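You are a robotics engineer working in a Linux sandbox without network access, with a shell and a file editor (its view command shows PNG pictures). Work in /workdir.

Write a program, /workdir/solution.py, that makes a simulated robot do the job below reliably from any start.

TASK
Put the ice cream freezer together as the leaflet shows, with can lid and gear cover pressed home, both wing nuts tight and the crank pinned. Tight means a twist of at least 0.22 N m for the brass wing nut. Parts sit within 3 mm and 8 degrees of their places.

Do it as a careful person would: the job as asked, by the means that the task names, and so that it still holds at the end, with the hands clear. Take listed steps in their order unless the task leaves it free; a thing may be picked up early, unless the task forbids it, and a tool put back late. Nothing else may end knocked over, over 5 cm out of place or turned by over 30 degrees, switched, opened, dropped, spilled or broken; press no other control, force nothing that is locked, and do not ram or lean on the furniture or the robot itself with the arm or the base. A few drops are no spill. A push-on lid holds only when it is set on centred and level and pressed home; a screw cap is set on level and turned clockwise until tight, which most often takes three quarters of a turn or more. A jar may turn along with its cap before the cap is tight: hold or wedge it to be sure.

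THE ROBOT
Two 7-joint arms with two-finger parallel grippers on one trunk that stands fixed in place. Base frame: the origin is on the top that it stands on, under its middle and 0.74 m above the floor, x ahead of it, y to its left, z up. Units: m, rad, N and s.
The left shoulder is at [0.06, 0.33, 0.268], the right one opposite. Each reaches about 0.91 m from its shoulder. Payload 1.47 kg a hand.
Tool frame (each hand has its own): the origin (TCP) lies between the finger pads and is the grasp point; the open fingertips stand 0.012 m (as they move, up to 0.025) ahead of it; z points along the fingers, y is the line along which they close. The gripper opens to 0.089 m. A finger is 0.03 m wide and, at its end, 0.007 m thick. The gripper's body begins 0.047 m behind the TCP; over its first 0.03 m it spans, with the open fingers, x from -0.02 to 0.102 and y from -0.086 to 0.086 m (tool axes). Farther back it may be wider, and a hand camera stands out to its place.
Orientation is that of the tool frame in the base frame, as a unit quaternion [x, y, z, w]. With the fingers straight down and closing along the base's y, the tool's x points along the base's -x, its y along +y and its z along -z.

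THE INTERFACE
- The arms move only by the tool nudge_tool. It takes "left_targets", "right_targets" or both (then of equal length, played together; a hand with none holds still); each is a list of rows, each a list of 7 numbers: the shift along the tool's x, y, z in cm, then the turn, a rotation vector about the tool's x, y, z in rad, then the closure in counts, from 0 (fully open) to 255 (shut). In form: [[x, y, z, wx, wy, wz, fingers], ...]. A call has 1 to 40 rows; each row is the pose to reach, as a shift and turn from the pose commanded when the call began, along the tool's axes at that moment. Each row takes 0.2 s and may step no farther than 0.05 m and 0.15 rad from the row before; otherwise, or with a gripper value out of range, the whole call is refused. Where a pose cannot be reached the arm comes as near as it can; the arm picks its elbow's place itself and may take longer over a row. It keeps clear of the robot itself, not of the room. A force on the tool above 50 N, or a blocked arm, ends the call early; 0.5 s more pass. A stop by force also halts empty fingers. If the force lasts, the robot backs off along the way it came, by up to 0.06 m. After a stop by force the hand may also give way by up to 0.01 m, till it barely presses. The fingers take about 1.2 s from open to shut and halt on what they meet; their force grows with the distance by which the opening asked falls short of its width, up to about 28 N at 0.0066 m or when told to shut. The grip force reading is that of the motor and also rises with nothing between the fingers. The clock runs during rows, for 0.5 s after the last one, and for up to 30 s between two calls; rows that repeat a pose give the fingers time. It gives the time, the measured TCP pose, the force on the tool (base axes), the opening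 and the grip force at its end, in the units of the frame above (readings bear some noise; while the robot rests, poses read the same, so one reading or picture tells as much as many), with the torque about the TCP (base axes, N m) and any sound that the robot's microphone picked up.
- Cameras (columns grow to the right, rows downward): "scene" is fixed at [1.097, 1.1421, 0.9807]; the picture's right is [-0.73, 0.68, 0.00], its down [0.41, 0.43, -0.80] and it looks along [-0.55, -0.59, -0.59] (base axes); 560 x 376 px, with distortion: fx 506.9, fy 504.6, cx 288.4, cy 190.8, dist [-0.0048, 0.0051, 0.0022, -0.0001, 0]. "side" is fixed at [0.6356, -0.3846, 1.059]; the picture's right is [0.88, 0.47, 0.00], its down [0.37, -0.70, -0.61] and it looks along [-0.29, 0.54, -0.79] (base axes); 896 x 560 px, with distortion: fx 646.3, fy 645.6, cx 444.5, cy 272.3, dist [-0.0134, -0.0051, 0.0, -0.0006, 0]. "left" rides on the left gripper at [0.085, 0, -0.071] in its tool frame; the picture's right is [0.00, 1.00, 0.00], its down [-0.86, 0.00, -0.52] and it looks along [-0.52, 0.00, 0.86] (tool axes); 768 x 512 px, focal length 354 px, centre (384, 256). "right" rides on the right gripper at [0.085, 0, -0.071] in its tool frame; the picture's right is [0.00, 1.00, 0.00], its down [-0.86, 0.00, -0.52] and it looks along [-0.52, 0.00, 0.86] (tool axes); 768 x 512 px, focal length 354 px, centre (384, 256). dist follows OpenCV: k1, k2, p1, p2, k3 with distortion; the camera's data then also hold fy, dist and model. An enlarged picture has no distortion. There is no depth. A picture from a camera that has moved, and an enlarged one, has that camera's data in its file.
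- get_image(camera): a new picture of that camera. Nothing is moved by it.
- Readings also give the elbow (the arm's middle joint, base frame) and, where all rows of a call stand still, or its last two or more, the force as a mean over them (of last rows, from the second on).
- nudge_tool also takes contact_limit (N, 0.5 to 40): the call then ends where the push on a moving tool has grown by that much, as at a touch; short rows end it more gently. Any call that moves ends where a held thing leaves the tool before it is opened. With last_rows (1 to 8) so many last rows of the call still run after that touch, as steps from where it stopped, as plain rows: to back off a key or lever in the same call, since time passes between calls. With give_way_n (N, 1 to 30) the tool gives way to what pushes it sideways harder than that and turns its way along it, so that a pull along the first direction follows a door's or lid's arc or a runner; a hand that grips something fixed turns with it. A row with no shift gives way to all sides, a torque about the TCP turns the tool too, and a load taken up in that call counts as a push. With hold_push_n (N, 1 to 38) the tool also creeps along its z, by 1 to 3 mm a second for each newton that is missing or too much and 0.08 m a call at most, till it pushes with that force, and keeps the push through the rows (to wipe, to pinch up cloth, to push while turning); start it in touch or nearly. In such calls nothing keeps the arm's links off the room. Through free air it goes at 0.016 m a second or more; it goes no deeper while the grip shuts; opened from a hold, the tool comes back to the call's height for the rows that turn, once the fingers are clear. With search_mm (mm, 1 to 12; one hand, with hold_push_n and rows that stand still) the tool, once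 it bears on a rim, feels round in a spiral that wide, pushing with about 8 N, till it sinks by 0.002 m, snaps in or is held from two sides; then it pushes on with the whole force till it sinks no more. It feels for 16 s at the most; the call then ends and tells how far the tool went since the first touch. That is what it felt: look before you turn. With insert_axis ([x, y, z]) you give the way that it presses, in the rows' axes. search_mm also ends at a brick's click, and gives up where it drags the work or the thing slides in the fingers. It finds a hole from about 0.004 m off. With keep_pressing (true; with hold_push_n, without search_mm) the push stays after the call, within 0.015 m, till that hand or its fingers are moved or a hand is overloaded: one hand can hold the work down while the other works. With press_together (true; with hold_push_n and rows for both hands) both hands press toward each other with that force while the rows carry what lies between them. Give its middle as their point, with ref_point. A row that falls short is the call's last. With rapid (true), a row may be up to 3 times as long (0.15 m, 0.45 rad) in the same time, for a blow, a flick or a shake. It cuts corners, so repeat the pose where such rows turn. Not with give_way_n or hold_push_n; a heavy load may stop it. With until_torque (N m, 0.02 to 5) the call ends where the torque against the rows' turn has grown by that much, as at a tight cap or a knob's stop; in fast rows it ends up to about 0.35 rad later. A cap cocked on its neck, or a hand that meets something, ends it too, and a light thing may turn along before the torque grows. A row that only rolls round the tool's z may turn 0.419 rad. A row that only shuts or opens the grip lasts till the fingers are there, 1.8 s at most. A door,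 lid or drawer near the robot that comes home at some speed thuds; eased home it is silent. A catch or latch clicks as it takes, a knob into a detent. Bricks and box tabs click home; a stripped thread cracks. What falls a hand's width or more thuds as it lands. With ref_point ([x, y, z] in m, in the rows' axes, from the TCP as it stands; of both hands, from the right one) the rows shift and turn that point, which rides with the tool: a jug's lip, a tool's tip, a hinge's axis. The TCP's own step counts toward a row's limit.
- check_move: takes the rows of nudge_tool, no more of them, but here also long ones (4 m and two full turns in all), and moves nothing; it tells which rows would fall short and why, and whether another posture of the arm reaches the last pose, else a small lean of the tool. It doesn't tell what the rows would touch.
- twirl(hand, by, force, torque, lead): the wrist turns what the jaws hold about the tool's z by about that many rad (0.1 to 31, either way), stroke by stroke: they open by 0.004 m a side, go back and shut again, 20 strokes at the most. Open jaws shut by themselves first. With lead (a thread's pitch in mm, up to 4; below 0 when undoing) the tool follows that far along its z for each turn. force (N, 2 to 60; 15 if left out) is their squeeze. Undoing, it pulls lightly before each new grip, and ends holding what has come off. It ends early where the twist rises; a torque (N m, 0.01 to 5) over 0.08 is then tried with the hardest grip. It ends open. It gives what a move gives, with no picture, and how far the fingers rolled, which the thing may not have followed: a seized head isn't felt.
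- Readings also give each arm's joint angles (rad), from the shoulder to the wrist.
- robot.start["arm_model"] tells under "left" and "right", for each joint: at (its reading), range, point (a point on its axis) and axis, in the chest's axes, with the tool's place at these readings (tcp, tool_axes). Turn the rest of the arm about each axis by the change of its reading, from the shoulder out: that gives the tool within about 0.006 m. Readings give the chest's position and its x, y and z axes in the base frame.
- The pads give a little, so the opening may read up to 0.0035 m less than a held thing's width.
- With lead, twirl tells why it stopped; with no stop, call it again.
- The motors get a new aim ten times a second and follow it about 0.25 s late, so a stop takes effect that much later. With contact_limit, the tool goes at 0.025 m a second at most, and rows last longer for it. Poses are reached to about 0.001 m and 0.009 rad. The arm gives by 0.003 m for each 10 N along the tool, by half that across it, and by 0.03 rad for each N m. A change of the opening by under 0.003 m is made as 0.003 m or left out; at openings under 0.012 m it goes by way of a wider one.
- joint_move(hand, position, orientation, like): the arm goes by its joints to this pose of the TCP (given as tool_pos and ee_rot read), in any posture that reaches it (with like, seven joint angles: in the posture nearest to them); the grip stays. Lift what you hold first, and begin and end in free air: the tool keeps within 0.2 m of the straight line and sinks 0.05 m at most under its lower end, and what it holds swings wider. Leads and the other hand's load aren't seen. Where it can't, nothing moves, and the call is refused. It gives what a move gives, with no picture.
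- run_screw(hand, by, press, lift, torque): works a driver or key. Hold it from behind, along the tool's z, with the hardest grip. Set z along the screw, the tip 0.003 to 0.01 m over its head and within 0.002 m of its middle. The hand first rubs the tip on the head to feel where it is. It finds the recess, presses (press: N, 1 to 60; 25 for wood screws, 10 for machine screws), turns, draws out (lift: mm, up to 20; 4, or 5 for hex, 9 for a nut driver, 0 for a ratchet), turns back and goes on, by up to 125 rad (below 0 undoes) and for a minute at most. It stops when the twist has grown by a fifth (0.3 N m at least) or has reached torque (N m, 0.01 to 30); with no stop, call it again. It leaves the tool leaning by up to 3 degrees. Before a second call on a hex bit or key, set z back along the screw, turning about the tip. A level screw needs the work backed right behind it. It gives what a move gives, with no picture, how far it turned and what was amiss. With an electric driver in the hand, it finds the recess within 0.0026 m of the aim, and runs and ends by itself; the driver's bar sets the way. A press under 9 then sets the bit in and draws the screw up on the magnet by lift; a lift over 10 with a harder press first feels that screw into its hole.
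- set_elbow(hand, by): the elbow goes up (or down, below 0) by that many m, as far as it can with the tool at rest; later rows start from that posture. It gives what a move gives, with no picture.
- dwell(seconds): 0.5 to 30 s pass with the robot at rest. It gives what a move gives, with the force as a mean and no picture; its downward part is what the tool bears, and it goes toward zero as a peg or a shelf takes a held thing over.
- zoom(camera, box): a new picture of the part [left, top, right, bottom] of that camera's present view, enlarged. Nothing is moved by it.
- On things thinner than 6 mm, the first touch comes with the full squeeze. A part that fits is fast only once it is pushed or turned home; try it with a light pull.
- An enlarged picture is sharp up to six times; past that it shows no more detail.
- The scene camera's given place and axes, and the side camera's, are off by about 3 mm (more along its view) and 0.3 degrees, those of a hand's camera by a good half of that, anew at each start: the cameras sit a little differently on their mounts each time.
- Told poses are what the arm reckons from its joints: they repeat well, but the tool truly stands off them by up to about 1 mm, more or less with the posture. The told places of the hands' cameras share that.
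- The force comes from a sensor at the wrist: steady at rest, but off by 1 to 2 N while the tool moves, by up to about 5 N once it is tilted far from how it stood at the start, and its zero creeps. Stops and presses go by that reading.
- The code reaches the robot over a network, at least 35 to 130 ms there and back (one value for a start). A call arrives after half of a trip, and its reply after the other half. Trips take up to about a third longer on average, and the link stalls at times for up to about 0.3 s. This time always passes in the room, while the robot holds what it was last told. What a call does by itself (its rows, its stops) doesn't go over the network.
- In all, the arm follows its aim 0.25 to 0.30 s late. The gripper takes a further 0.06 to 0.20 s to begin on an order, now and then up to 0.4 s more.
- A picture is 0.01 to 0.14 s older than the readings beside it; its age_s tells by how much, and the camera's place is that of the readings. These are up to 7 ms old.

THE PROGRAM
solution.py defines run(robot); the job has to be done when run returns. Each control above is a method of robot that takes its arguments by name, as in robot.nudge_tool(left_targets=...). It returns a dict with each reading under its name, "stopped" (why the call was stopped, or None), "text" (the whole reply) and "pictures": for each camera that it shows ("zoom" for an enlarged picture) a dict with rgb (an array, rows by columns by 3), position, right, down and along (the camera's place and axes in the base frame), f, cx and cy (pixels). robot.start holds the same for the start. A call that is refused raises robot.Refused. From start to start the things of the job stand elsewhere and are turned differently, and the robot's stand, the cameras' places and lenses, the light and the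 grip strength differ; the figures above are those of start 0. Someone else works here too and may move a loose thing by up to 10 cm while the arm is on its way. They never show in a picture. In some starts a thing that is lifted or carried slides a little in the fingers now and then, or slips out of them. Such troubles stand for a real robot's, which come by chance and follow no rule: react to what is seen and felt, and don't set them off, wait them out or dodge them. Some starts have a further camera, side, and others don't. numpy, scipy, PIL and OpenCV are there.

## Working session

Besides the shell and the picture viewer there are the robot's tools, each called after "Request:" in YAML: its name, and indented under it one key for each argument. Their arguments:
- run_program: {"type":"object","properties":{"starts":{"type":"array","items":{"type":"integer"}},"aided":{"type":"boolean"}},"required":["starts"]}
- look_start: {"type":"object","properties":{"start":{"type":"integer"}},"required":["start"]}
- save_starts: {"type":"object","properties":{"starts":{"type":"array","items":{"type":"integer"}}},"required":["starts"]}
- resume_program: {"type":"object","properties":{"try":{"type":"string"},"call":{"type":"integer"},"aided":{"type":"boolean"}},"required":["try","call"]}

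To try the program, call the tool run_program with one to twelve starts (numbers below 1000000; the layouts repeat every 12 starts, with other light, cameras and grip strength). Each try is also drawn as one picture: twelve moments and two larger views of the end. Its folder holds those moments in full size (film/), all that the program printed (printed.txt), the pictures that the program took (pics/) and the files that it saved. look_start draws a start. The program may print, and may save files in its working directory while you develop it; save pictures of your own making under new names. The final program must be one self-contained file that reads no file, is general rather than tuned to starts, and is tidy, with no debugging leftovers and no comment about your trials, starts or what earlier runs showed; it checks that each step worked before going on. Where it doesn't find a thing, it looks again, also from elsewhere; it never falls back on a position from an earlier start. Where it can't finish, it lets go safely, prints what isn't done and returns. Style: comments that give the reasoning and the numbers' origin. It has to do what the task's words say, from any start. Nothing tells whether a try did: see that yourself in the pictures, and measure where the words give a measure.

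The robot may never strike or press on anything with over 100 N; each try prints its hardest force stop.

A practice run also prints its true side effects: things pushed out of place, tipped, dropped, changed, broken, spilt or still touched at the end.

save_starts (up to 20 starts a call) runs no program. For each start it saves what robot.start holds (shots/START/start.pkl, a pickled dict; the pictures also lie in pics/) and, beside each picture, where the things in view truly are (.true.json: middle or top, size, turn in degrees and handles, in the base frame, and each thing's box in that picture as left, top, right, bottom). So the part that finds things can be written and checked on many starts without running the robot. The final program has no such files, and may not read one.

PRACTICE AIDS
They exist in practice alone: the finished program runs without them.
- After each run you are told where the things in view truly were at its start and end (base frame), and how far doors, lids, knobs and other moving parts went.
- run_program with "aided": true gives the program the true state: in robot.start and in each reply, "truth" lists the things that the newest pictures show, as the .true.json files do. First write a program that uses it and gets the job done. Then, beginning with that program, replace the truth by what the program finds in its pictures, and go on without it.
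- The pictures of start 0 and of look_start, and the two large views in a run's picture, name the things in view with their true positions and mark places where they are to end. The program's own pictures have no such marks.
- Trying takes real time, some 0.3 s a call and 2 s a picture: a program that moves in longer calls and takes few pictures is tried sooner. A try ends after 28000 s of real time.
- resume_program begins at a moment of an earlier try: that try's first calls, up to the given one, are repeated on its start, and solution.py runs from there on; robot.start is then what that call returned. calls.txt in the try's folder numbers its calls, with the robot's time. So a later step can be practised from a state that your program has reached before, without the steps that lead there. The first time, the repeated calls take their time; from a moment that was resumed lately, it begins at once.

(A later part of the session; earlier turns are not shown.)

```bash
cd /workdir; cat dev/layouts.py dev/common.py dev/trace.py dev/x1.py dev/x3.py dev/off.py dev/fake.py dev/feas.py
```

```text
LAYOUTS={0: {'tub': [[1.0, 0.0, 0.0, 0.242], [0.0, 1.0, 0.0, 0.261], [0.0, 0.0, 1.0, 0.0], [0.0, 0.0, 0.0, 1.0]], 'can': [[-0.22495, -0.97437, 0.0, 0.042], [0.97437, -0.22495, 0.0, 0.171], [0.0, 0.0, 1.0, 0.0], [0.0, 0.0, 0.0, 1.0]], 'dasher': [[0.707, 0.707, 0.01745, 0.4092], [0.01234, 0.01234, -0.99985, 0.24098], [-0.70711, 0.70711, 0.0, 0.032], [0.0, 0.0, 0.0, 1.0]], 'frame': [[1.0, 0.0, 0.0, 0.265], [0.0, 1.0, 0.0, 0.41], [0.0, 0.0, 1.0, 0.0], [0.0, 0.0, 0.0, 1.0]], 'gear': [[-0.98481, 0.17365, 0.0, 0.39], [-0.17365, -0.98481, 0.0, 0.649], [0.0, 0.0, 1.0, 0.0], [0.0, 0.0, 0.0, 1.0]], 'crank': [[0.0, 0.20791, 0.97815, 0.41682], [-0.0, 0.97815, -0.20791, 0.45072], [-1.0, 0.0, 0.0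, 0.013], [0.0, 0.0, 0.0, 1.0]], 'pin': [[0.98481, -0.17365, 0.0, 0.186], [0.17365, 0.98481, 0.0, 0.603], [0.0, 0.0, 1.0, 0.0], [0.0, 0.0, 0.0, 1.0]], 'lid': [[-0.9703, -0.24192, 0.0, 0.333], [0.24192, -0.9703, 0.0, -0.172], [0.0, 0.0, 1.0, 0.0], [0.0, 0.0, 0.0, 1.0]], 'nut 1': [[0.77715, 0.0, -0.62932, 0.32855], [-0.62932, 0.0, -0.77715, 0.11533], [0.0, 1.0, 0.0, 0.009], [0.0, 0.0, 0.0, 1.0]], 'nut 2': [[0.19081, 0.0, -0.98163, 0.49178], [-0.98163, 0.0, -0.19081, 0.41229], [0.0, 1.0, 0.0, 0.009], [0.0, 0.0, 0.0, 1.0]], 'cover': [[0.12187, -0.99255, 0.0, 0.186], [0.99255, 0.12187, 0.0, 0.696], [0.0, 0.0, 1.0, 0.0], [0.0, 0.0, 0.0, 1.0]], 'block': [[0.0, -1.0, 0.0, 0.382], [1.0, 0.0, 0.0, 0.57], [0.0, 0.0, 1.0, 0.0], [0.0, 0.0, 0.0, 1.0]], 'leaflet': [[1.0, 0.0, 0.0, 0.03], [0.0, 1.0, 0.0, 0.66], [0.0, 0.0, 1.0, 0.0], [0.0, 0.0, 0.0, 1.0]]}, 1: {'tub': [[1.0, 0.0, 0.0, 0.251], [0.0, 1.0, 0.0, 0.315], [0.0, 0.0, 1.0, 0.0], [0.0, 0.0, 0.0, 1.0]], 'can': [[-0.08716, -0.99619, 0.0, 0.201], [0.99619, -0.08716, 0.0, 0.135], [0.0, 0.0, 1.0, 0.0], [0.0, 0.0, 0.0, 1.0]], 'dasher': [[0.66446, 0.66446, -0.34202, 0.38323], [-0.24184, -0.24184, -0.93969, 0.13979], [-0.70711, 0.70711, 0.0, 0.032], [0.0, 0.0, 0.0, 1.0]], 'frame': [[1.0, 0.0, 0.0, 0.215], [0.0, 1.0, 0.0, 0.46], [0.0, 0.0, 1.0, 0.0], [0.0, 0.0, 0.0, 1.0]], 'gear': [[0.89879, -0.43837, 0.0, 0.09], [0.43837, 0.89879, 0.0, 0.683], [0.0, 0.0, 1.0, 0.0], [0.0, 0.0, 0.0, 1.0]], 'crank': [[0.0, -0.17365, 0.98481, 0.43056], [0.0, 0.98481, 0.17365, 0.52392], [-1.0, 0.0, 0.0, 0.013], [0.0, 0.0, 0.0, 1.0]], 'pin': [[0.25882, 0.96593, 0.0, 0.175], [-0.96593, 0.25882, 0.0, 0.675], [0.0, 0.0, 1.0, 0.0], [0.0, 0.0, 0.0, 1.0]], 'nut 1': [[-0.42262, 0.0, -0.90631, 0.42188], [-0.90631, -0.0, 0.42262, 0.22493], [0.0, 1.0, 0.0, 0.009], [0.0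, 0.0, 0.0, 1.0]], 'nut 2': [[-0.96593, 0.0, -0.25882, 0.41711], [-0.25882, -0.0, 0.96593, 0.43241], [0.0, 1.0, 0.0, 0.009], [0.0, 0.0, 0.0, 1.0]], 'cover': [[-0.01745, -0.99985, 0.0, 0.401], [0.99985, -0.01745, 0.0, 0.724], [0.0, 0.0, 1.0, 0.0], [0.0, 0.0, 0.0, 1.0]], 'leaflet': [[0.99756, 0.06976, 0.0, -0.02474], [-0.06976, 0.99756, 0.0, 0.58727], [0.0, 0.0, 1.0, 0.0], [0.0, 0.0, 0.0, 1.0]], 'lid': [[0.20791, -0.97815, 0.0, 0.038], [0.97815, 0.20791, 0.0, 0.156], [0.0, 0.0, 1.0, 0.0], [0.0, 0.0, 0.0, 1.0]], 'block': [[1.0, 0.0, 0.0, 0.382], [0.0, 1.0, 0.0, 0.57], [0.0, 0.0, 1.0, 0.0], [0.0, 0.0, 0.0, 1.0]]}, 2: {'tub': [[0.99985, -0.01745, 0.0, 0.282], [0.01745, 0.99985, 0.0, 0.266], [0.0, 0.0, 1.0, 0.0], [0.0, 0.0, 0.0, 1.0]], 'can': [[0.65606, 0.75471, 0.0, 0.205], [-0.75471, 0.65606, 0.0, 0.083], [0.0, 0.0, 1.0, 0.0], [0.0, 0.0, 0.0, 1.0]], 'dasher': [[0.70668, 0.70668, -0.0349, 0.36659], [-0.02468, -0.02468, -0.99939, 0.11794], [-0.70711, 0.70711, 0.0, 0.032], [0.0, 0.0, 0.0, 1.0]], 'frame': [[1.0, 0.0, 0.0, 0.265], [0.0, 1.0, 0.0, 0.41], [0.0, 0.0, 1.0, 0.0], [0.0, 0.0, 0.0, 1.0]], 'gear': [[0.37461, 0.92718, 0.0, 0.453], [-0.92718, 0.37461, 0.0, 0.343], [0.0, 0.0, 1.0, 0.0], [0.0, 0.0, 0.0, 1.0]], 'crank': [[0.0, -0.12187, 0.99255, 0.43834], [0.0, 0.99255, 0.12187, 0.48346], [-1.0, 0.0, 0.0, 0.013], [0.0, 0.0, 0.0, 1.0]], 'pin': [[0.79864, 0.60182, 0.0, 0.149], [-0.60182, 0.79864, 0.0, 0.633], [0.0, 0.0, 1.0, 0.0], [0.0, 0.0, 0.0, 1.0]], 'lid': [[-0.54464, -0.83867, 0.0, 0.214], [0.83867, -0.54464, 0.0, -0.168], [0.0, 0.0, 1.0, 0.0], [0.0, 0.0, 0.0, 1.0]], 'nut 1': [[0.0349, 0.0, -0.99939, 0.43999], [-0.99939, 0.0, -0.0349, 0.13142], [0.0, 1.0, 0.0, 0.009], [0.0, 0.0, 0.0, 1.0]], 'nut 2': [[-0.73135, -0.0, 0.682, 0.47882], [0.682, -0.0, 0.73135, 0.18322], [0.0, 1.0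, 0.0, 0.009], [0.0, 0.0, 0.0, 1.0]], 'cover': [[-0.99985, 0.01745, 0.0, 0.399], [-0.01745, -0.99985, 0.0, 0.644], [0.0, 0.0, 1.0, 0.0], [0.0, 0.0, 0.0, 1.0]], 'block': [[0.0, -1.0, 0.0, 0.382], [1.0, 0.0, 0.0, 0.57], [0.0, 0.0, 1.0, 0.0], [0.0, 0.0, 0.0, 1.0]], 'leaflet': [[0.94552, 0.32557, 0.0, 0.05024], [-0.32557, 0.94552, 0.0, 0.63558], [0.0, 0.0, 1.0, 0.0], [0.0, 0.0, 0.0, 1.0]]}, 3: {'tub': [[0.99756, 0.06976, 0.0, 0.275], [-0.06976, 0.99756, 0.0, 0.259], [0.0, 0.0, 1.0, 0.0], [0.0, 0.0, 0.0, 1.0]], 'can': [[0.05234, -0.99863, 0.0, 0.239], [0.99863, 0.05234, 0.0, 0.057], [0.0, 0.0, 1.0, 0.0], [0.0, 0.0, 0.0, 1.0]], 'dasher': [[0.70023, 0.70023, -0.13917, 0.36733], [-0.09841, -0.09841, -0.99027, 0.091], [-0.70711, 0.70711, 0.0, 0.032], [0.0, 0.0, 0.0, 1.0]], 'frame': [[1.0, 0.0, 0.0, 0.265], [0.0, 1.0, 0.0, 0.41], [0.0, 0.0, 1.0, 0.0], [0.0, 0.0, 0.0, 1.0]], 'gear': [[-0.51504, 0.85717, 0.0, 0.105], [-0.85717, -0.51504, 0.0, 0.596], [0.0, 0.0, 1.0, 0.0], [0.0, 0.0, 0.0, 1.0]], 'crank': [[0.0, -0.25882, 0.96593, 0.3933], [0.0, 0.96593, 0.25882, 0.45915], [-1.0, 0.0, 0.0, 0.013], [0.0, 0.0, 0.0, 1.0]], 'pin': [[0.51504, 0.85717, 0.0, 0.165], [-0.85717, 0.51504, 0.0, 0.572], [0.0, 0.0, 1.0, 0.0], [0.0, 0.0, 0.0, 1.0]], 'lid': [[0.22495, 0.97437, 0.0, 0.213], [-0.97437, 0.22495, 0.0, -0.093], [0.0, 0.0, 1.0, 0.0], [0.0, 0.0, 0.0, 1.0]], 'nut 1': [[0.01745, -0.0, 0.99985, 0.449], [0.99985, 0.0, -0.01745, 0.12621], [0.0, 1.0, 0.0, 0.009], [0.0, 0.0, 0.0, 1.0]], 'nut 2': [[-0.06976, 0.0, -0.99756, 0.46997], [-0.99756, -0.0, 0.06976, 0.29216], [0.0, 1.0, 0.0, 0.009], [0.0, 0.0, 0.0, 1.0]], 'cover': [[-0.93969, 0.34202, 0.0, 0.219], [-0.34202, -0.93969, 0.0, 0.668], [0.0, 0.0, 1.0, 0.0], [0.0, 0.0, 0.0, 1.0]], 'leaflet': [[0.99863, -0.05234, 0.0, 0.03637], [0.05234, 0.99863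, 0.0, 0.63805], [0.0, 0.0, 1.0, 0.0], [0.0, 0.0, 0.0, 1.0]], 'block': [[0.0, -1.0, 0.0, 0.382], [1.0, 0.0, 0.0, 0.57], [0.0, 0.0, 1.0, 0.0], [0.0, 0.0, 0.0, 1.0]]}, 4: {'tub': [[0.99863, 0.05234, 0.0, 0.25], [-0.05234, 0.99863, 0.0, 0.247], [0.0, 0.0, 1.0, 0.0], [0.0, 0.0, 0.0, 1.0]], 'can': [[-1.0, -0.0, 0.0, 0.052], [0.0, -1.0, 0.0, 0.118], [0.0, 0.0, 1.0, 0.0], [0.0, 0.0, 0.0, 1.0]], 'dasher': [[0.70668, 0.70668, -0.0349, 0.36159], [-0.02468, -0.02468, -0.99939, 0.11994], [-0.70711, 0.70711, 0.0, 0.032], [0.0, 0.0, 0.0, 1.0]], 'frame': [[1.0, 0.0, 0.0, 0.265], [0.0, 1.0, 0.0, 0.41], [0.0, 0.0, 1.0, 0.0], [0.0, 0.0, 0.0, 1.0]], 'gear': [[-0.35837, 0.93358, 0.0, 0.085], [-0.93358, -0.35837, 0.0, 0.567], [0.0, 0.0, 1.0, 0.0], [0.0, 0.0, 0.0, 1.0]], 'crank': [[0.0, 0.15643, 0.98769, 0.36778], [-0.0, 0.98769, -0.15643, 0.45964], [-1.0, 0.0, 0.0, 0.013], [0.0, 0.0, 0.0, 1.0]], 'pin': [[-0.99939, 0.0349, 0.0, 0.265], [-0.0349, -0.99939, 0.0, 0.645], [0.0, 0.0, 1.0, 0.0], [0.0, 0.0, 0.0, 1.0]], 'lid': [[0.97437, 0.22495, 0.0, 0.24], [-0.22495, 0.97437, 0.0, -0.113], [0.0, 0.0, 1.0, 0.0], [0.0, 0.0, 0.0, 1.0]], 'nut 1': [[0.13917, -0.0, 0.99027, 0.41412], [0.99027, 0.0, -0.13917, 0.22867], [0.0, 1.0, 0.0, 0.009], [0.0, 0.0, 0.0, 1.0]], 'nut 2': [[0.71934, 0.0, -0.69466, 0.47134], [-0.69466, 0.0, -0.71934, 0.36863], [0.0, 1.0, 0.0, 0.009], [0.0, 0.0, 0.0, 1.0]], 'cover': [[-0.77715, -0.62932, 0.0, 0.46], [0.62932, -0.77715, 0.0, 0.479], [0.0, 0.0, 1.0, 0.0], [0.0, 0.0, 0.0, 1.0]], 'leaflet': [[0.99452, 0.10453, 0.0, 0.01597], [-0.10453, 0.99452, 0.0, 0.61291], [0.0, 0.0, 1.0, 0.0], [0.0, 0.0, 0.0, 1.0]], 'block': [[0.0, -1.0, 0.0, 0.382], [1.0, 0.0, 0.0, 0.57], [0.0, 0.0, 1.0, 0.0], [0.0, 0.0, 0.0, 1.0]]}, 5: {'tub': [[0.99939, 0.0349, 0.0, 0.269], [-0.0349, 0.99939, 0.0, 0.263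], [0.0, 0.0, 1.0, 0.0], [0.0, 0.0, 0.0, 1.0]], 'can': [[0.05234, -0.99863, 0.0, 0.16], [0.99863, 0.05234, 0.0, 0.041], [0.0, 0.0, 1.0, 0.0], [0.0, 0.0, 0.0, 1.0]], 'dasher': [[0.70442, 0.70442, -0.08716, 0.35198], [-0.06163, -0.06163, -0.99619, 0.06761], [-0.70711, 0.70711, 0.0, 0.032], [0.0, 0.0, 0.0, 1.0]], 'frame': [[1.0, 0.0, 0.0, 0.262], [0.0, 1.0, 0.0, 0.408], [0.0, 0.0, 1.0, 0.0], [0.0, 0.0, 0.0, 1.0]], 'gear': [[0.30902, -0.95106, 0.0, 0.107], [0.95106, 0.30902, 0.0, 0.63], [0.0, 0.0, 1.0, 0.0], [0.0, 0.0, 0.0, 1.0]], 'crank': [[0.0, -0.15643, 0.98769, 0.39016], [0.0, 0.98769, 0.15643, 0.4691], [-1.0, 0.0, 0.0, 0.013], [0.0, 0.0, 0.0, 1.0]], 'pin': [[0.84805, -0.52992, 0.0, 0.167], [0.52992, 0.84805, 0.0, 0.585], [0.0, 0.0, 1.0, 0.0], [0.0, 0.0, 0.0, 1.0]], 'lid': [[-0.30902, 0.95106, 0.0, 0.15], [-0.95106, -0.30902, 0.0, -0.105], [0.0, 0.0, 1.0, 0.0], [0.0, 0.0, 0.0, 1.0]], 'nut 1': [[0.27564, 0.0, -0.96126, 0.45354], [-0.96126, 0.0, -0.27564, 0.35631], [0.0, 1.0, 0.0, 0.009], [0.0, 0.0, 0.0, 1.0]], 'nut 2': [[-0.70711, -0.0, 0.70711, 0.34651], [0.70711, -0.0, 0.70711, 0.64251], [0.0, 1.0, 0.0, 0.009], [0.0, 0.0, 0.0, 1.0]], 'cover': [[-0.27564, -0.96126, 0.0, 0.235], [0.96126, -0.27564, 0.0, 0.611], [0.0, 0.0, 1.0, 0.0], [0.0, 0.0, 0.0, 1.0]], 'leaflet': [[0.99756, 0.06976, 0.0, 0.00826], [-0.06976, 0.99756, 0.0, 0.60027], [0.0, 0.0, 1.0, 0.0], [0.0, 0.0, 0.0, 1.0]], 'block': [[1.0, 0.0, 0.0, 0.382], [0.0, 1.0, 0.0, 0.57], [0.0, 0.0, 1.0, 0.0], [0.0, 0.0, 0.0, 1.0]]}, 6: {'tub': [[0.64279, 0.76604, 0.0, 0.388], [-0.76604, 0.64279, 0.0, 0.039], [0.0, 0.0, 1.0, 0.0], [0.0, 0.0, 0.0, 1.0]], 'can': [[0.682, -0.73135, 0.0, 0.134], [0.73135, 0.682, 0.0, 0.143], [0.0, 0.0, 1.0, 0.0], [0.0, 0.0, 0.0, 1.0]], 'dasher': [[0.54168, 0.54168, -0.64279, 0.34821], [-0.45452,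 -0.45452, -0.76604, -0.1221], [-0.70711, 0.70711, 0.0, 0.032], [0.0, 0.0, 0.0, 1.0]], 'frame': [[0.64279, 0.76604, 0.0, 0.4444], [-0.76604, 0.64279, 0.0, 0.22493], [0.0, 0.0, 1.0, 0.0], [0.0, 0.0, 0.0, 1.0]], 'gear': [[-0.46947, -0.88295, 0.0, 0.701], [0.88295, -0.46947, 0.0, 0.127], [0.0, 0.0, 1.0, 0.0], [0.0, 0.0, 0.0, 1.0]], 'crank': [[0.0, 0.43837, 0.89879, 0.6125], [-0.0, 0.89879, -0.43837, 0.19619], [-1.0, 0.0, 0.0, 0.013], [0.0, 0.0, 0.0, 1.0]], 'pin': [[-0.71934, 0.69466, 0.0, 0.672], [-0.69466, -0.71934, 0.0, 0.308], [0.0, 0.0, 1.0, 0.0], [0.0, 0.0, 0.0, 1.0]], 'lid': [[-0.24192, 0.9703, 0.0, 0.133], [-0.9703, -0.24192, 0.0, -0.072], [0.0, 0.0, 1.0, 0.0], [0.0, 0.0, 0.0, 1.0]], 'nut 1': [[-0.12187, 0.0, -0.99255, 0.49491], [-0.99255, -0.0, 0.12187, -0.10646], [0.0, 1.0, 0.0, 0.009], [0.0, 0.0, 0.0, 1.0]], 'nut 2': [[0.61566, 0.0, -0.78801, 0.43146], [-0.78801, 0.0, -0.61566, -0.17761], [0.0, 1.0, 0.0, 0.009], [0.0, 0.0, 0.0, 1.0]], 'cover': [[0.99756, -0.06976, 0.0, 0.629], [0.06976, 0.99756, 0.0, 0.382], [0.0, 0.0, 1.0, 0.0], [0.0, 0.0, 0.0, 1.0]], 'block': [[0.70711, -0.70711, 0.0, 0.672], [0.70711, 0.70711, 0.0, 0.206], [0.0, 0.0, 1.0, 0.0], [0.0, 0.0, 0.0, 1.0]], 'leaflet': [[0.70711, 0.70711, 0.0, 0.39024], [-0.70711, 0.70711, 0.0, 0.47176], [0.0, 0.0, 1.0, 0.0], [0.0, 0.0, 0.0, 1.0]]}, 7: {'tub': [[1.0, 0.0, 0.0, 0.27], [0.0, 1.0, 0.0, 0.251], [0.0, 0.0, 1.0, 0.0], [0.0, 0.0, 0.0, 1.0]], 'can': [[0.99452, -0.10453, 0.0, 0.165], [0.10453, 0.99452, 0.0, 0.066], [0.0, 0.0, 1.0, 0.0], [0.0, 0.0, 0.0, 1.0]], 'dasher': [[0.68898, 0.68898, 0.22495, 0.35383], [0.15906, 0.15906, -0.97437, 0.13436], [-0.70711, 0.70711, 0.0, 0.032], [0.0, 0.0, 0.0, 1.0]], 'frame': [[0.99985, -0.01745, 0.0, 0.26692], [0.01745, 0.99985, 0.0, 0.39801], [0.0, 0.0, 1.0, 0.0], [0.0, 0.0,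 0.0, 1.0]], 'gear': [[0.65606, -0.75471, 0.0, 0.175], [0.75471, 0.65606, 0.0, 0.64], [0.0, 0.0, 1.0, 0.0], [0.0, 0.0, 0.0, 1.0]], 'crank': [[0.0, 0.05234, 0.99863, 0.44237], [-0.0, 0.99863, -0.05234, 0.46979], [-1.0, 0.0, 0.0, 0.013], [0.0, 0.0, 0.0, 1.0]], 'pin': [[-0.99619, 0.08716, 0.0, 0.473], [-0.08716, -0.99619, 0.0, 0.339], [0.0, 0.0, 1.0, 0.0], [0.0, 0.0, 0.0, 1.0]], 'lid': [[0.25882, -0.96593, 0.0, 0.234], [0.96593, 0.25882, 0.0, -0.084], [0.0, 0.0, 1.0, 0.0], [0.0, 0.0, 0.0, 1.0]], 'nut 1': [[0.99452, -0.0, 0.10453, 0.44575], [0.10453, 0.0, -0.99452, 0.22093], [0.0, 1.0, 0.0, 0.009], [0.0, 0.0, 0.0, 1.0]], 'nut 2': [[0.88295, -0.0, 0.46947, 0.42137], [0.46947, 0.0, -0.88295, 0.2726], [0.0, 1.0, 0.0, 0.009], [0.0, 0.0, 0.0, 1.0]], 'cover': [[-0.37461, -0.92718, 0.0, 0.295], [0.92718, -0.37461, 0.0, 0.648], [0.0, 0.0, 1.0, 0.0], [0.0, 0.0, 0.0, 1.0]], 'leaflet': [[0.99255, 0.12187, 0.0, 0.08478], [-0.12187, 0.99255, 0.0, 0.68324], [0.0, 0.0, 1.0, 0.0], [0.0, 0.0, 0.0, 1.0]], 'block': [[1.0, 0.0, 0.0, 0.382], [0.0, 1.0, 0.0, 0.57], [0.0, 0.0, 1.0, 0.0], [0.0, 0.0, 0.0, 1.0]]}, 8: {'tub': [[0.99863, 0.05234, 0.0, 0.257], [-0.05234, 0.99863, 0.0, 0.237], [0.0, 0.0, 1.0, 0.0], [0.0, 0.0, 0.0, 1.0]], 'can': [[0.97437, 0.22495, 0.0, 0.204], [-0.22495, 0.97437, 0.0, 0.06], [0.0, 0.0, 1.0, 0.0], [0.0, 0.0, 0.0, 1.0]], 'dasher': [[0.67971, 0.67971, 0.27564, 0.35961], [0.19491, 0.19491, -0.96126, 0.10901], [-0.70711, 0.70711, 0.0, 0.032], [0.0, 0.0, 0.0, 1.0]], 'frame': [[0.99939, 0.0349, 0.0, 0.22115], [-0.0349, 0.99939, 0.0, 0.41403], [0.0, 0.0, 1.0, 0.0], [0.0, 0.0, 0.0, 1.0]], 'gear': [[0.90631, 0.42262, 0.0, 0.273], [-0.42262, 0.90631, 0.0, 0.622], [0.0, 0.0, 1.0, 0.0], [0.0, 0.0, 0.0, 1.0]], 'crank': [[0.0, 0.19081, 0.98163, 0.34149], [-0.0, 0.98163, -0.19081, 0.45235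], [-1.0, 0.0, 0.0, 0.013], [0.0, 0.0, 0.0, 1.0]], 'pin': [[0.0, -1.0, 0.0, 0.419], [1.0, 0.0, 0.0, 0.265], [0.0, 0.0, 1.0, 0.0], [0.0, 0.0, 0.0, 1.0]], 'lid': [[0.37461, 0.92718, 0.0, 0.108], [-0.92718, 0.37461, 0.0, -0.117], [0.0, 0.0, 1.0, 0.0], [0.0, 0.0, 0.0, 1.0]], 'nut 1': [[-0.682, -0.0, 0.73135, 0.41022], [0.73135, -0.0, 0.682, 0.43482], [0.0, 1.0, 0.0, 0.009], [0.0, 0.0, 0.0, 1.0]], 'nut 2': [[-0.96126, -0.0, 0.27564, 0.45869], [0.27564, -0.0, 0.96126, 0.14046], [0.0, 1.0, 0.0, 0.009], [0.0, 0.0, 0.0, 1.0]], 'cover': [[0.98769, 0.15643, 0.0, 0.179], [-0.15643, 0.98769, 0.0, 0.683], [0.0, 0.0, 1.0, 0.0], [0.0, 0.0, 0.0, 1.0]], 'leaflet': [[0.97437, -0.22495, 0.0, 0.02503], [0.22495, 0.97437, 0.0, 0.64171], [0.0, 0.0, 1.0, 0.0], [0.0, 0.0, 0.0, 1.0]], 'block': [[1.0, 0.0, 0.0, 0.382], [0.0, 1.0, 0.0, 0.57], [0.0, 0.0, 1.0, 0.0], [0.0, 0.0, 0.0, 1.0]]}, 9: {'tub': [[0.74314, 0.66913, 0.0, 0.467], [-0.66913, 0.74314, 0.0, 0.173], [0.0, 0.0, 1.0, 0.0], [0.0, 0.0, 0.0, 1.0]], 'can': [[-0.64279, -0.76604, 0.0, 0.238], [0.76604, -0.64279, 0.0, 0.233], [0.0, 0.0, 1.0, 0.0], [0.0, 0.0, 0.0, 1.0]], 'dasher': [[0.52548, 0.52548, -0.66913, 0.40792], [-0.47315, -0.47315, -0.74314, -0.00046], [-0.70711, 0.70711, 0.0, 0.032], [0.0, 0.0, 0.0, 1.0]], 'frame': [[0.70711, 0.70711, 0.0, 0.54752], [-0.70711, 0.70711, 0.0, 0.31452], [0.0, 0.0, 1.0, 0.0], [0.0, 0.0, 0.0, 1.0]], 'gear': [[-0.45399, -0.89101, 0.0, 0.76], [0.89101, -0.45399, 0.0, 0.518], [0.0, 0.0, 1.0, 0.0], [0.0, 0.0, 0.0, 1.0]], 'crank': [[0.0, 0.65606, 0.75471, 0.70077], [-0.0, 0.75471, -0.65606, 0.23515], [-1.0, 0.0, 0.0, 0.013], [0.0, 0.0, 0.0, 1.0]], 'pin': [[0.54464, -0.83867, 0.0, 0.67], [0.83867, 0.54464, 0.0, 0.446], [0.0, 0.0, 1.0, 0.0], [0.0, 0.0, 0.0, 1.0]], 'lid': [[-0.60182, -0.79864, 0.0, 0.219], [0.79864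, -0.60182, 0.0, 0.045], [0.0, 0.0, 1.0, 0.0], [0.0, 0.0, 0.0, 1.0]], 'nut 1': [[-0.99619, 0.0, -0.08716, 0.53005], [-0.08716, -0.0, 0.99619, -0.00595], [0.0, 1.0, 0.0, 0.009], [0.0, 0.0, 0.0, 1.0]], 'nut 2': [[-0.46947, -0.0, 0.88295, 0.4624], [0.88295, -0.0, 0.46947, -0.07263], [0.0, 1.0, 0.0, 0.009], [0.0, 0.0, 0.0, 1.0]], 'cover': [[1.0, 0.0, 0.0, 0.634], [0.0, 1.0, 0.0, 0.589], [0.0, 0.0, 1.0, 0.0], [0.0, 0.0, 0.0, 1.0]], 'leaflet': [[0.70711, 0.70711, 0.0, 0.43124], [-0.70711, 0.70711, 0.0, 0.58876], [0.0, 0.0, 1.0, 0.0], [0.0, 0.0, 0.0, 1.0]], 'block': [[0.70711, 0.70711, 0.0, 0.7765], [-0.70711, 0.70711, 0.0, 0.343], [0.0, 0.0, 1.0, 0.0], [0.0, 0.0, 0.0, 1.0]]}, 10: {'tub': [[1.0, 0.0, 0.0, 0.27], [0.0, 1.0, 0.0, 0.251], [0.0, 0.0, 1.0, 0.0], [0.0, 0.0, 0.0, 1.0]], 'can': [[0.96126, -0.27564, 0.0, 0.153], [0.27564, 0.96126, 0.0, 0.036], [0.0, 0.0, 1.0, 0.0], [0.0, 0.0, 0.0, 1.0]], 'dasher': [[0.66858, 0.66858, -0.32557, 0.37453], [-0.23021, -0.23021, -0.94552, 0.10639], [-0.70711, 0.70711, 0.0, 0.032], [0.0, 0.0, 0.0, 1.0]], 'frame': [[1.0, 0.0, 0.0, 0.265], [0.0, 1.0, 0.0, 0.41], [0.0, 0.0, 1.0, 0.0], [0.0, 0.0, 0.0, 1.0]], 'gear': [[-0.99756, 0.06976, 0.0, 0.204], [-0.06976, -0.99756, 0.0, 0.619], [0.0, 0.0, 1.0, 0.0], [0.0, 0.0, 0.0, 1.0]], 'crank': [[0.0, -0.08716, 0.99619, 0.38245], [0.0, 0.99619, 0.08716, 0.46986], [-1.0, 0.0, 0.0, 0.013], [0.0, 0.0, 0.0, 1.0]], 'pin': [[-0.78801, -0.61566, 0.0, 0.335], [0.61566, -0.78801, 0.0, 0.642], [0.0, 0.0, 1.0, 0.0], [0.0, 0.0, 0.0, 1.0]], 'lid': [[-0.0349, 0.99939, 0.0, 0.19], [-0.99939, -0.0349, 0.0, -0.153], [0.0, 0.0, 1.0, 0.0], [0.0, 0.0, 0.0, 1.0]], 'nut 1': [[-0.08716, -0.0, 0.99619, 0.41705], [0.99619, -0.0, 0.08716, 0.46295], [0.0, 1.0, 0.0, 0.009], [0.0, 0.0, 0.0, 1.0]], 'nut 2': [[0.89879, -0.0, 0.43837, 0.42974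], [0.43837, 0.0, -0.89879, 0.30779], [0.0, 1.0, 0.0, 0.009], [0.0, 0.0, 0.0, 1.0]], 'cover': [[-0.84805, -0.52992, 0.0, 0.076], [0.52992, -0.84805, 0.0, 0.532], [0.0, 0.0, 1.0, 0.0], [0.0, 0.0, 0.0, 1.0]], 'leaflet': [[0.99756, 0.06976, 0.0, -0.00374], [-0.06976, 0.99756, 0.0, 0.58127], [0.0, 0.0, 1.0, 0.0], [0.0, 0.0, 0.0, 1.0]], 'block': [[1.0, 0.0, 0.0, 0.382], [0.0, 1.0, 0.0, 0.57], [0.0, 0.0, 1.0, 0.0], [0.0, 0.0, 0.0, 1.0]]}, 11: {'tub': [[0.99756, 0.06976, 0.0, 0.263], [-0.06976, 0.99756, 0.0, 0.249], [0.0, 0.0, 1.0, 0.0], [0.0, 0.0, 0.0, 1.0]], 'can': [[-0.0349, -0.99939, 0.0, 0.267], [0.99939, -0.0349, 0.0, 0.063], [0.0, 0.0, 1.0, 0.0], [0.0, 0.0, 0.0, 1.0]], 'dasher': [[0.70538, 0.70538, 0.06976, 0.44182], [0.04933, 0.04933, -0.99756, 0.21175], [-0.70711, 0.70711, 0.0, 0.032], [0.0, 0.0, 0.0, 1.0]], 'frame': [[1.0, 0.0, 0.0, 0.265], [0.0, 1.0, 0.0, 0.41], [0.0, 0.0, 1.0, 0.0], [0.0, 0.0, 0.0, 1.0]], 'gear': [[0.29237, 0.9563, 0.0, 0.131], [-0.9563, 0.29237, 0.0, 0.592], [0.0, 0.0, 1.0, 0.0], [0.0, 0.0, 0.0, 1.0]], 'crank': [[0.0, 0.19081, 0.98163, 0.42849], [-0.0, 0.98163, -0.19081, 0.43735], [-1.0, 0.0, 0.0, 0.013], [0.0, 0.0, 0.0, 1.0]], 'pin': [[-0.99255, -0.12187, 0.0, 0.354], [0.12187, -0.99255, 0.0, 0.674], [0.0, 0.0, 1.0, 0.0], [0.0, 0.0, 0.0, 1.0]], 'lid': [[0.08716, 0.99619, 0.0, 0.289], [-0.99619, 0.08716, 0.0, -0.128], [0.0, 0.0, 1.0, 0.0], [0.0, 0.0, 0.0, 1.0]], 'nut 1': [[-0.76604, -0.0, 0.64279, 0.06029], [0.64279, -0.0, 0.76604, 0.13881], [0.0, 1.0, 0.0, 0.009], [0.0, 0.0, 0.0, 1.0]], 'nut 2': [[0.75471, 0.0, -0.65606, 0.46487], [-0.65606, 0.0, -0.75471, 0.38806], [0.0, 1.0, 0.0, 0.009], [0.0, 0.0, 0.0, 1.0]], 'cover': [[0.10453, -0.99452, 0.0, 0.282], [0.99452, 0.10453, 0.0, 0.705], [0.0, 0.0, 1.0, 0.0], [0.0, 0.0, 0.0, 1.0]], 'block': [[0.0, -1.0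, 0.0, 0.382], [1.0, 0.0, 0.0, 0.57], [0.0, 0.0, 1.0, 0.0], [0.0, 0.0, 0.0, 1.0]], 'leaflet': [[0.99985, -0.01745, 0.0, 0.02149], [0.01745, 0.99985, 0.0, 0.66268], [0.0, 0.0, 1.0, 0.0], [0.0, 0.0, 0.0, 1.0]]}}
def true_places(truth):
    P={}
    for t in truth:
        n=t['name']; c=np.array(t['centre']); Y=turn(EZ*t['yaw']*DEG); base=move(c[0],c[1],0)
        if n=='ice cream tub': P['tub']=base@Y@turn(-EZ*90*DEG)
        elif n=='gear frame': P['frame']=base@Y@turn(-EZ*90*DEG)@move(y=-.053)
        elif n=='ice cream dasher': P['dasher']=move(*c)@Y@turn(EY*90*DEG)@turn(EZ*45*DEG)@move(z=-.103)
        elif n=='freezer crank': P['crank']=move(*c)@Y@turn(-EZ*90*DEG)@turn(EY*90*DEG)@move(y=-.0297,z=.040)
        elif n=='brass wing nut': P['nut 2' if 'nut 1' in P else 'nut 1']=move(*c)@Y@turn(EX*90*DEG)@move(z=-.012)
        elif n=='leaflet': P['leaflet']=base@Y@turn(-EZ*90*DEG)@move(x=.0965)
        else:
            k={'cream can':'can','cream can lid':'lid','bevel gear':'gear','gear cover':'cover','crank pin':'pin','pin block':'block'}.get(n)
            if k: P[k]=base@Y
    return P
import json, pickle, time, os
np.set_printoptions(precision=3,suppress=True,linewidth=170)
def ortho(T):
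    T=np.array(T,float); T[:3,:3]=Rotation.from_matrix(T[:3,:3]).as_matrix(); return T
def layout_of(start):
    t=true_places(start['truth'])
    return min(LAYOUTS,key=lambda s:sum(norm(np.array(LAYOUTS[s][k])[:2,3]-t[k][:2,3]) for k in t if k[:3]!='nut' and k not in('leaflet','block')))
def aid(job,s=None):
    s=layout_of(job.robot.start) if s is None else s
    job.places={k:ortho(T) for k,T in LAYOUTS[s].items()}
    job.take_stock()
    return s
def skey(s): return next((n for n,x in SHAPES.items() if x is s),None) or next(w/1000 for w in range(90) if hand_shape(round(w/1000,3)) is s)
def pack(v): return dict(png=cv2.imencode('.png',v.rgb)[1],pose=v.pose,f=v.f,centre=v.centre,robot=v.robot,blockers=[(skey(s),P) for s,P in v.blockers])
def unpack(d):
    v=View(dict(rgb=cv2.imdecode(d['png'],1),f=d['f'],cx=d['centre'][0]+.5,cy=d['centre'][1]+.5),d['pose']); v.robot=d['robot']
    v.blockers=[(SHAPES[k] if isinstance(k,str) else hand_shape(round(k,3)),P) for k,P in d['blockers']]; return v
# development only: log of calls and fits, overlays, checkpoints
LOG=open('log.txt','w') if __name__!='offline' else None
class Dev: calls=0; fits=0; job=None; t0=time.time()
def log(*a):
    s=' '.join(f'{x:.4g}' if isinstance(x,float) else str(x) for x in a)
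    if LOG: LOG.write(s+'\n'); LOG.flush()
    else: print(s)
def overlay(shape,T,view,guess=None):
    im=np.ascontiguousarray(view.rgb[...,::-1]).copy()
    for P,c in((guess,(255,0,255)),(T,(0,255,0))):
        if P is None: continue
        for u,v in view.project(apply(P,outline(shape,P,view,250)[0])): cv2.circle(im,(int(round(u*16)),int(round(v*16))),14,c,-1,cv2.LINE_AA,4)
    return im
_fit=fit
def fit(shape,guess,views,spread,**k):
    T,q=_fit(shape,guess,views,spread,**k)
    name=next((n for n,s in SHAPES.items() if s is shape),'fingers').split()[0]
    piv=k.get('pivot'); piv=shape.middle if piv is None else piv; ax=k.get('axes',np.eye(3))
    who=sys._getframe(2).f_code.co_name
    if sys._getframe(1).f_code.co_name=='detect': return T,q
    Dev.fits+=1
    log(f'  fit#{Dev.fits} {who} {name} n={len(views)} q={q.round(2)} d=',((apply(T,piv)-apply(guess,piv))@ax*1e3).round(2),'r=',(rotvec(T@inv(guess))@ax/DEG).round(2))
    if LOG and views:
        ims=[overlay(shape,T,v) for v in views]; h=max(i.shape[0] for i in ims); ims=[cv2.resize(i,(768,512)) for i in ims]+[np.zeros((512,768,3),np.uint8)]*(len(ims)%2 if len(ims)>1 else 0)
        cv2.imwrite(f'f{Dev.fits:03d}_{name}.jpg',ims[0] if len(ims)==1 else np.vstack([np.hstack(ims[i:i+2]) for i in range(0,len(ims),2)]))
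        pickle.dump(dict(name=name,who=who,guess=guess,T=T,q=q,spread=spread,k=k,views=[pack(v) for v in views]),open(f'f{Dev.fits:03d}.pkl','wb'))
    return T,q
import sys
_call=Job.call
def call(self,name,**a):
    Dev.job=self
    try: r=_call(self,name,**a)
    except self.robot.Refused as e: log('REFUSED',name,e); raise
    Dev.calls+=1
    if name not in('zoom','get_image','check_move'):
        side=a.get('hand') or('left' if 'left_targets' in a else 'right'); f=sys._getframe(1)
        while f.f_code.co_name in('play','glide','_swing','<genexpr>'): f=f.f_back
        extra=[l for l in r['text'].split('\n') if l and not l.startswith(('time_s','left_','right_','chest','hardest','stops so','truth','left joints','right joints'))]
        opts={k:v for k,v in a.items() if k not in('left_targets','right_targets','position','orientation','like','hand')}
        log(f'{Dev.calls} t={r["time_s"]:.1f} {f.f_code.co_name} {side[0]}',(np.array(r[side+'_tool_pos'])*1e3).round(1),'F',np.array(r[side+'_wrist_force']).round(1),'M',np.array(r[side+'_ft_torque']).round(3),f'w={r[side+"_width"]*1e3:.1f}',opts or '',' | '.join(extra)[:330])
    return r
Job.call=call
def checkpoint(job,tag):
    if not LOG: return
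    st={k:v for k,v in job.robot.start.items()}
    pickle.dump(dict(calls=Dev.calls,start=st,state={k:v for k,v in job.state.items() if k!='pictures'},job={k:v for k,v in job.__dict__.items() if k not in('robot','state','arms','left','right')},
        arms=[{k:(v if k!='grip' or v is None else v.__dict__) for k,v in a.__dict__.items() if k not in('job','other','chain')} for a in job.arms]),open(f'ck_{tag.replace(" ","")}.pkl','wb'))
    log(f'== checkpoint {tag} call {Dev.calls} wall {time.time()-Dev.t0:.0f}s')
class Proxy:
    def __init__(s,robot,start): s._r=robot; s.start=start
    def __getattr__(s,n): return getattr(s._r,n)
def restore(robot,blob):
    import base64,zlib
    ck=pickle.loads(zlib.decompress(base64.b64decode(blob)))
    for p in ck['start']['pictures'].values(): p['rgb']=np.zeros(p['rgb'],np.uint8)
    job=Job(Proxy(robot,ck['start'])); job.__dict__.update(ck['job']); job.state=robot.start; Dev.calls=ck['calls']
    for a,d in zip(job.arms,ck['arms']):
        a.__dict__.update(d)
        if d.get('grip'): a.grip=Grip(**d['grip'])
    return job
_detect=Job.detect
def detect(self,name,views,*a):
    t=time.time(); r=_detect(self,name,views,*a)
    log('  detect',name,len(views),r,(apply(self.places[name],SHAPES[name].middle)*1e3).round(0) if r else '','%.1fs'%(time.time()-t))
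    if LOG and (a or not r): pickle.dump(dict(name=name,views=[pack(v) for v in views],box=a,places=dict(self.places)),open(f'det{Dev.calls}_{name[:5].strip()}.pkl','wb'))
    return r
Job.detect=detect
def peek(arm,tag,*a):
    cv2.imwrite(f'p_{tag}.jpg',arm.picture(*a).rgb[...,::-1])
def run(robot):
    job=Job(robot)
    for arm in job.arms: log(arm.side,arm.calibrate())
    job.survey(); checkpoint(job,'can')
    for name in('can','dasher'):
        arm=job.bring(name); checkpoint(job,name+'held')
        seat,way=job.line_up(arm); part=PARTS[name]
        job.approach(arm,seat,way,.2 if name=='can' else part.entry+.025); peek(arm,name+'0')
        left=job.insert(arm,seat,way,.2 if name=='can' else part.entry+.025,-.006); log('LEFT',name,left*1e3); peek(arm,name+'1')
        job.release(arm,.01); peek(arm,name+'2'); job.locate(arm,name)
        if name=='can':
            c=job.places['can'][:3,3]
            if job.overlook(arm,c,c+EZ*.38): peek(arm,'inside',c,.05)
        checkpoint(job,'after'+name)
def run(robot):
    job=restore(robot,BLOB); arm=job.left; name='can'
    visit=Planner(job,name).seat(arm,job.as_held(arm)); way=arm.room().route(arm.joints,visit.posture)
    log(np.array(way)); log([arm.chain.pose(q)[:3,3] for q in way])
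    job.inspect(arm)
    arm.travel(visit.posture); job.inspect(arm)
import os,sys
os.chdir('/tmp')
__name__='offline'
exec(open('/workdir/solution.py').read()); exec(open('/workdir/dev/fake.py').read())
def offline(path):
    import base64,zlib
    ck=pickle.load(open(path,'rb'))
    for pic in ck['start']['pictures'].values(): pic['rgb']=pic['rgb'].shape
    r=Fake(0); job=restore(r,base64.b64encode(zlib.compress(pickle.dumps(ck)))); job.state=ck['state']; r.st=dict(ck['state']); r.aim={a.side:a.aim for a in job.arms}
    return job
import pickle
class Fake:
    class Refused(Exception): pass
    def __init__(s,n):
        s.start=pickle.load(open(f'/workdir/shots/{n}/start.pkl','rb')); s.st=dict(s.start); s.ch={k:Chain(s.start,k) for k in('left','right')}; s.t=0; s.calls=0
        s.aim={k:s.ch[k].pose(np.array(s.st[k+'_joint angles'])) for k in s.ch}
        for k in s.ch: s.set(k,np.array(s.st[k+'_joint angles']))
        s.start=dict(s.st)
    def set(s,h,q):
        T=s.ch[h].pose(q); s.st=dict(s.st); s.st[h+'_joint angles']=q; s.st[h+'_tool_pos']=T[:3,3]; s.st[h+'_ee_rot']=Rotation.from_matrix(T[:3,:3]).as_quat(); s.st['time_s']=s.t; s.st['stopped']=None; s.calls+=1
    def joint_move(s,hand,position,orientation,like):
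        s.t+=.8+1.1*np.abs(np.array(like)-s.st[hand+'_joint angles']).max(); s.set(hand,np.array(like)); s.aim[hand]=s.ch[hand].pose(np.array(like)); return s.st
    def nudge_tool(s,**k):
        for h in s.ch:
            rows=k.get(h+'_targets')
            if not rows: continue
            q=np.array(s.st[h+'_joint angles'])
            for r in rows:
                T=s.aim[h]@move(*np.array(r[:3])/100)@turn(r[3:6]); Q,ok=s.ch[h].solve(T,q[None],10); q=Q[0]; s.t+=.2
                if not ok[0]: print('FAKE: row not reached',h,q)
            s.aim[h]=T; s.t+=.5; s.set(h,q); s.st[h+'_width']=float(np.interp(rows[-1][6],(0,64,128,169,201,255),(OPEN,.0668,.0439,.03,.0187,0)))
        return s.st
    def get_image(s,camera): s.t+=2; return {'pictures':{camera:s.start['pictures'][camera]}}
    def zoom(s,camera,box): s.t+=2; return {'pictures':{'zoom':s.start['pictures'][camera]}}
import sys
exec(open('/workdir/solution.py').read()); exec(open('/workdir/dev/fake.py').read())
ORDER=['can','dasher','lid','frame','nut 1','nut 2','gear','cover','crank','pin']
d,rot=float(sys.argv[1]),float(sys.argv[2])
for n in map(int,sys.argv[3:]):
    job=Job(Fake(n)); job.places={k:np.array(T) for k,T in LAYOUTS[n%12].items()}; job.take_stock()
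    tub=job.places['tub']
    if n not in(6,9): job.places['tub']=move(d*.85,-d*.52)@tub@at(by=rot)
    job.choose_rests()
    for a in job.arms: job.robot.set(a.side,a.rest)
    job.state=job.robot.st
    out=f'{n}: rest gaps {[float(a.room().arm_gap(a.rest[None])[0].round(3)) for a in job.arms]} '
    for name in ORDER:
        t=time.time(); P=Planner(job,name)
        seats=[(P._once(P.seat,a,g)) for a in job.arms for g in P.part.grips if g.final]
        sb=best(seats)
        if sb is None: out+=f'| {name} NO SEAT '
        else:
            try:
                c,take,stop=P.plan(); out+=f'| {name} {take.arm.side[0]}{P.part.grips.index(take.grip)} d{P.depth} {c:.1f} ({take.cost:.1f}/{sb.arm.side[0]}{sb.cost:.1f}) {time.time()-t:.0f}s '
            except Trouble: out+=f'| {name} NO TAKE {time.time()-t:.0f}s '
        job.places[name]=job.places['tub']@PARTS[name].seats[0]@(at(z=-6) if name[:3]=='nut' else at())
    print(out,flush=True)
```

```bash
cd /workdir; ls runs/011_start10 runs/012_start10; tail -n 30 runs/011_start10/log.txt | cut -c1-330; echo; cat runs/012_start10/log.txt | cut -c1-330; cat runs/012_start10/printed.txt | tail -20; ls start0/pics pics
```

```text
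runs/011_start10:
calls.txt
ck_can.pkl
ck_canheld.pkl
det23_pin.pkl
f001.pkl
f001_fingers.jpg
f002.pkl
f002_fingers.jpg
f003.pkl
f003_tub.jpg
f004.pkl
f004_tub.jpg
f005.pkl
f005_tub.jpg
f006.pkl
f006_can.jpg
f007.pkl
f007_can.jpg
f008.pkl
f008_can.jpg
f009.pkl
f009_can.jpg
f010.pkl
f010_tub.jpg
f011.pkl
f011_can.jpg
f012.pkl
f012_can.jpg
film
film.png
log.txt
p_can0.jpg
p_can1.jpg
p_can2.jpg
pics
printed.txt
solution.py

runs/012_start10:
calls.txt
f001.pkl
f001_can.jpg
f002.pkl
f002_can.jpg
film
film.png
log.txt
pics
printed.txt
solution.py
== checkpoint can call 43 wall 111s
44 t=84.5 jaws l [294.9 610.1 395.4] F [ 0.5 -0.8  1.2] M [ 0.03 -0.03 -0.03] w=25.2  
45 t=87.1 travel l [413.7 261.6 299.8] F [ 0.4 -0.5  0.6] M [0.06 0.05 0.02] w=25.2  
46 t=88.8 travel l [174.4  -3.5 227.4] F [-0.4 -0.5  0.2] M [ 0.06 -0.05 -0.01] w=25.2  
  fit#6 locate can n=1 q=[0.8] d= [ 1.67 -0.51 -0.47] r= [-0.17 -0.16 -0.  ]
48 t=90.0 fetch l [175.5  -3.  192.3] F [-0.2 -0.5  0.5] M [ 0.09 -0.04  0.01] w=25.2  
  fit#7 locate can n=2 q=[0.7  0.54] d= [-0.07 -0.06  0.05] r= [-0.   -0.02 -0.  ]
50 t=93.5 fetch l [175.2  -3.9 157.9] F [ 0.1 -0.1  0.1] M [0.02 0.02 0.01] w=25.2 {'contact_limit': 6} 
51 t=94.9 jaws l [175.3  -3.8 157.8] F [ 0.5 -0.1  0.1] M [ 0.06  0.01 -0.04] w=5.2  
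52 t=96.5 lift l [175.8  -3.7 197.4] F [-0.3 -0.1 -2.9] M [-0.09 -0.1  -0.02] w=5.2  
  fit#8 inspect can n=1 q=[0.8] d= [0.33 0.05 0.41] r= [-0.52 -0.01 -0.  ]
== checkpoint canheld call 53 wall 145s
54 t=100.2 travel l [273.   30.1 311.8] F [  1.2   8.9 -12.2] M [-0.75  0.13  0.02] w=0.0  stopped (left hand): the held thing left the tool; the commanded pose is now the measured one
55 t=103.0 travel l [268.  -13.  560.4] F [-0.5  0.5 -0.3] M [-0.08 -0.08  0.01] w=0.0  
56 t=104.7 travel l [327.7 193.4 390.9] F [-0.4  0.1  0.3] M [ 0.01 -0.05  0.  ] w=0.0  
  fit#9 inspect can n=1 q=[0.13] d= [ 3.02 -0.04  1.13] r= [-0.   -1.89  0.28]
58 t=107.2 sight l [407.8 114.3 391.2] F [-0.1 -0.1  0.4] M [ 0.02 -0.03 -0.01] w=0.0  
61 t=110.0 sight l [287.7 232.5 390.8] F [-0.1 -0.1  0.3] M [ 0.02 -0.02  0.01] w=0.0  
63 t=111.8 sight l [326.9 193.8 390.9] F [-0.1  0.2  0. ] M [-0.03 -0.01 -0.01] w=0.0  
  fit#10 sight tub n=3 q=[0.6  0.5  0.48] d= [ 0.3   0.65 -0.18] r= [ 0.04 -0.11 -0.09]
64 t=113.8 approach l [326.  190.8 379.7] F [ 0.3 -0.1  0.3] M [0.02 0.04 0.  ] w=0.0  
  fit#11 inspect can n=1 q=[0.09] d= [3.74 0.34 6.4 ] r= [-0.81  5.01  0.39]
66 t=115.2 approach l [325.  188.3 378.9] F [-0.1 -0.1  0.2] M [ 0.03 -0.04  0.01] w=0.0  
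68 t=123.9 insert l [325.7 188.3 219.3] F [ 0.  -0.2  0.4] M [ 0.04 -0.02  0.  ] w=0.0 {'contact_limit': 5} 
69 t=127.5 insert l [325.8 188.2 172.7] F [0.1 0.  0.1] M [ 0.01  0.01 -0.01] w=0.0 {'contact_limit': 5} 
LEFT can -5.382
71 t=128.8 jaws l [325.8 188.2 172.7] F [0.  0.1 0.1] M [ 0.   -0.01  0.  ] w=15.9  
72 t=130.4 release l [327.  188.9 192.4] F [ 0.  -0.2  0.3] M [ 0.04 -0.01 -0.01] w=15.9  
73 t=131.4 release l [328.8 191.4 242.6] F [-0.2 -0.1 -0.2] M [ 0.03 -0.04 -0.01] w=15.9  
  fit#12 locate can n=1 q=[0.03] d= [ 4.62  1.64 -0.1 ] r= [-0.06  0.13  0.  ]

[[ 1.162 -0.363  0.072  2.494  0.026  1.007  1.726]
 [ 0.473 -0.235  0.001  1.224 -0.002  2.159  1.517]
 [ 0.474 -0.562  0.     2.084 -0.002  1.627  1.518]]
[array([ 0.176, -0.004,  0.197]), array([0.328, 0.193, 0.571]), array([0.328, 0.193, 0.391])]
  fit#1 inspect can n=1 q=[0.83] d= [-0.04 -0.02  0.03] r= [-0.01 -0.01  0.04]
55 t=102.8 travel l [292.8  22.8 370.6] F [-0.6  0.7  4.2] M [-0.03 -0.11  0.  ] w=0.0  stopped (left hand): the held thing left the tool; the commanded pose is now the measured one
56 t=104.4 travel l [328.  193.4 451.7] F [ 0.  -0.2 -0.1] M [ 0.05 -0.02  0.01] w=0.0  
57 t=105.5 travel l [327.6 192.7 390.7] F [-0.1 -0.2  0.2] M [ 0.04 -0.01 -0.01] w=0.0  
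  fit#2 inspect can n=1 q=[0.15] d= [1.3  0.12 0.41] r= [-0.2  -1.11  0.13]
pics:

start0/pics:
000_left.json
000_left.png
000_right.json
000_right.png
000_scene.json
000_scene.png
000_side.json
000_side.png
```

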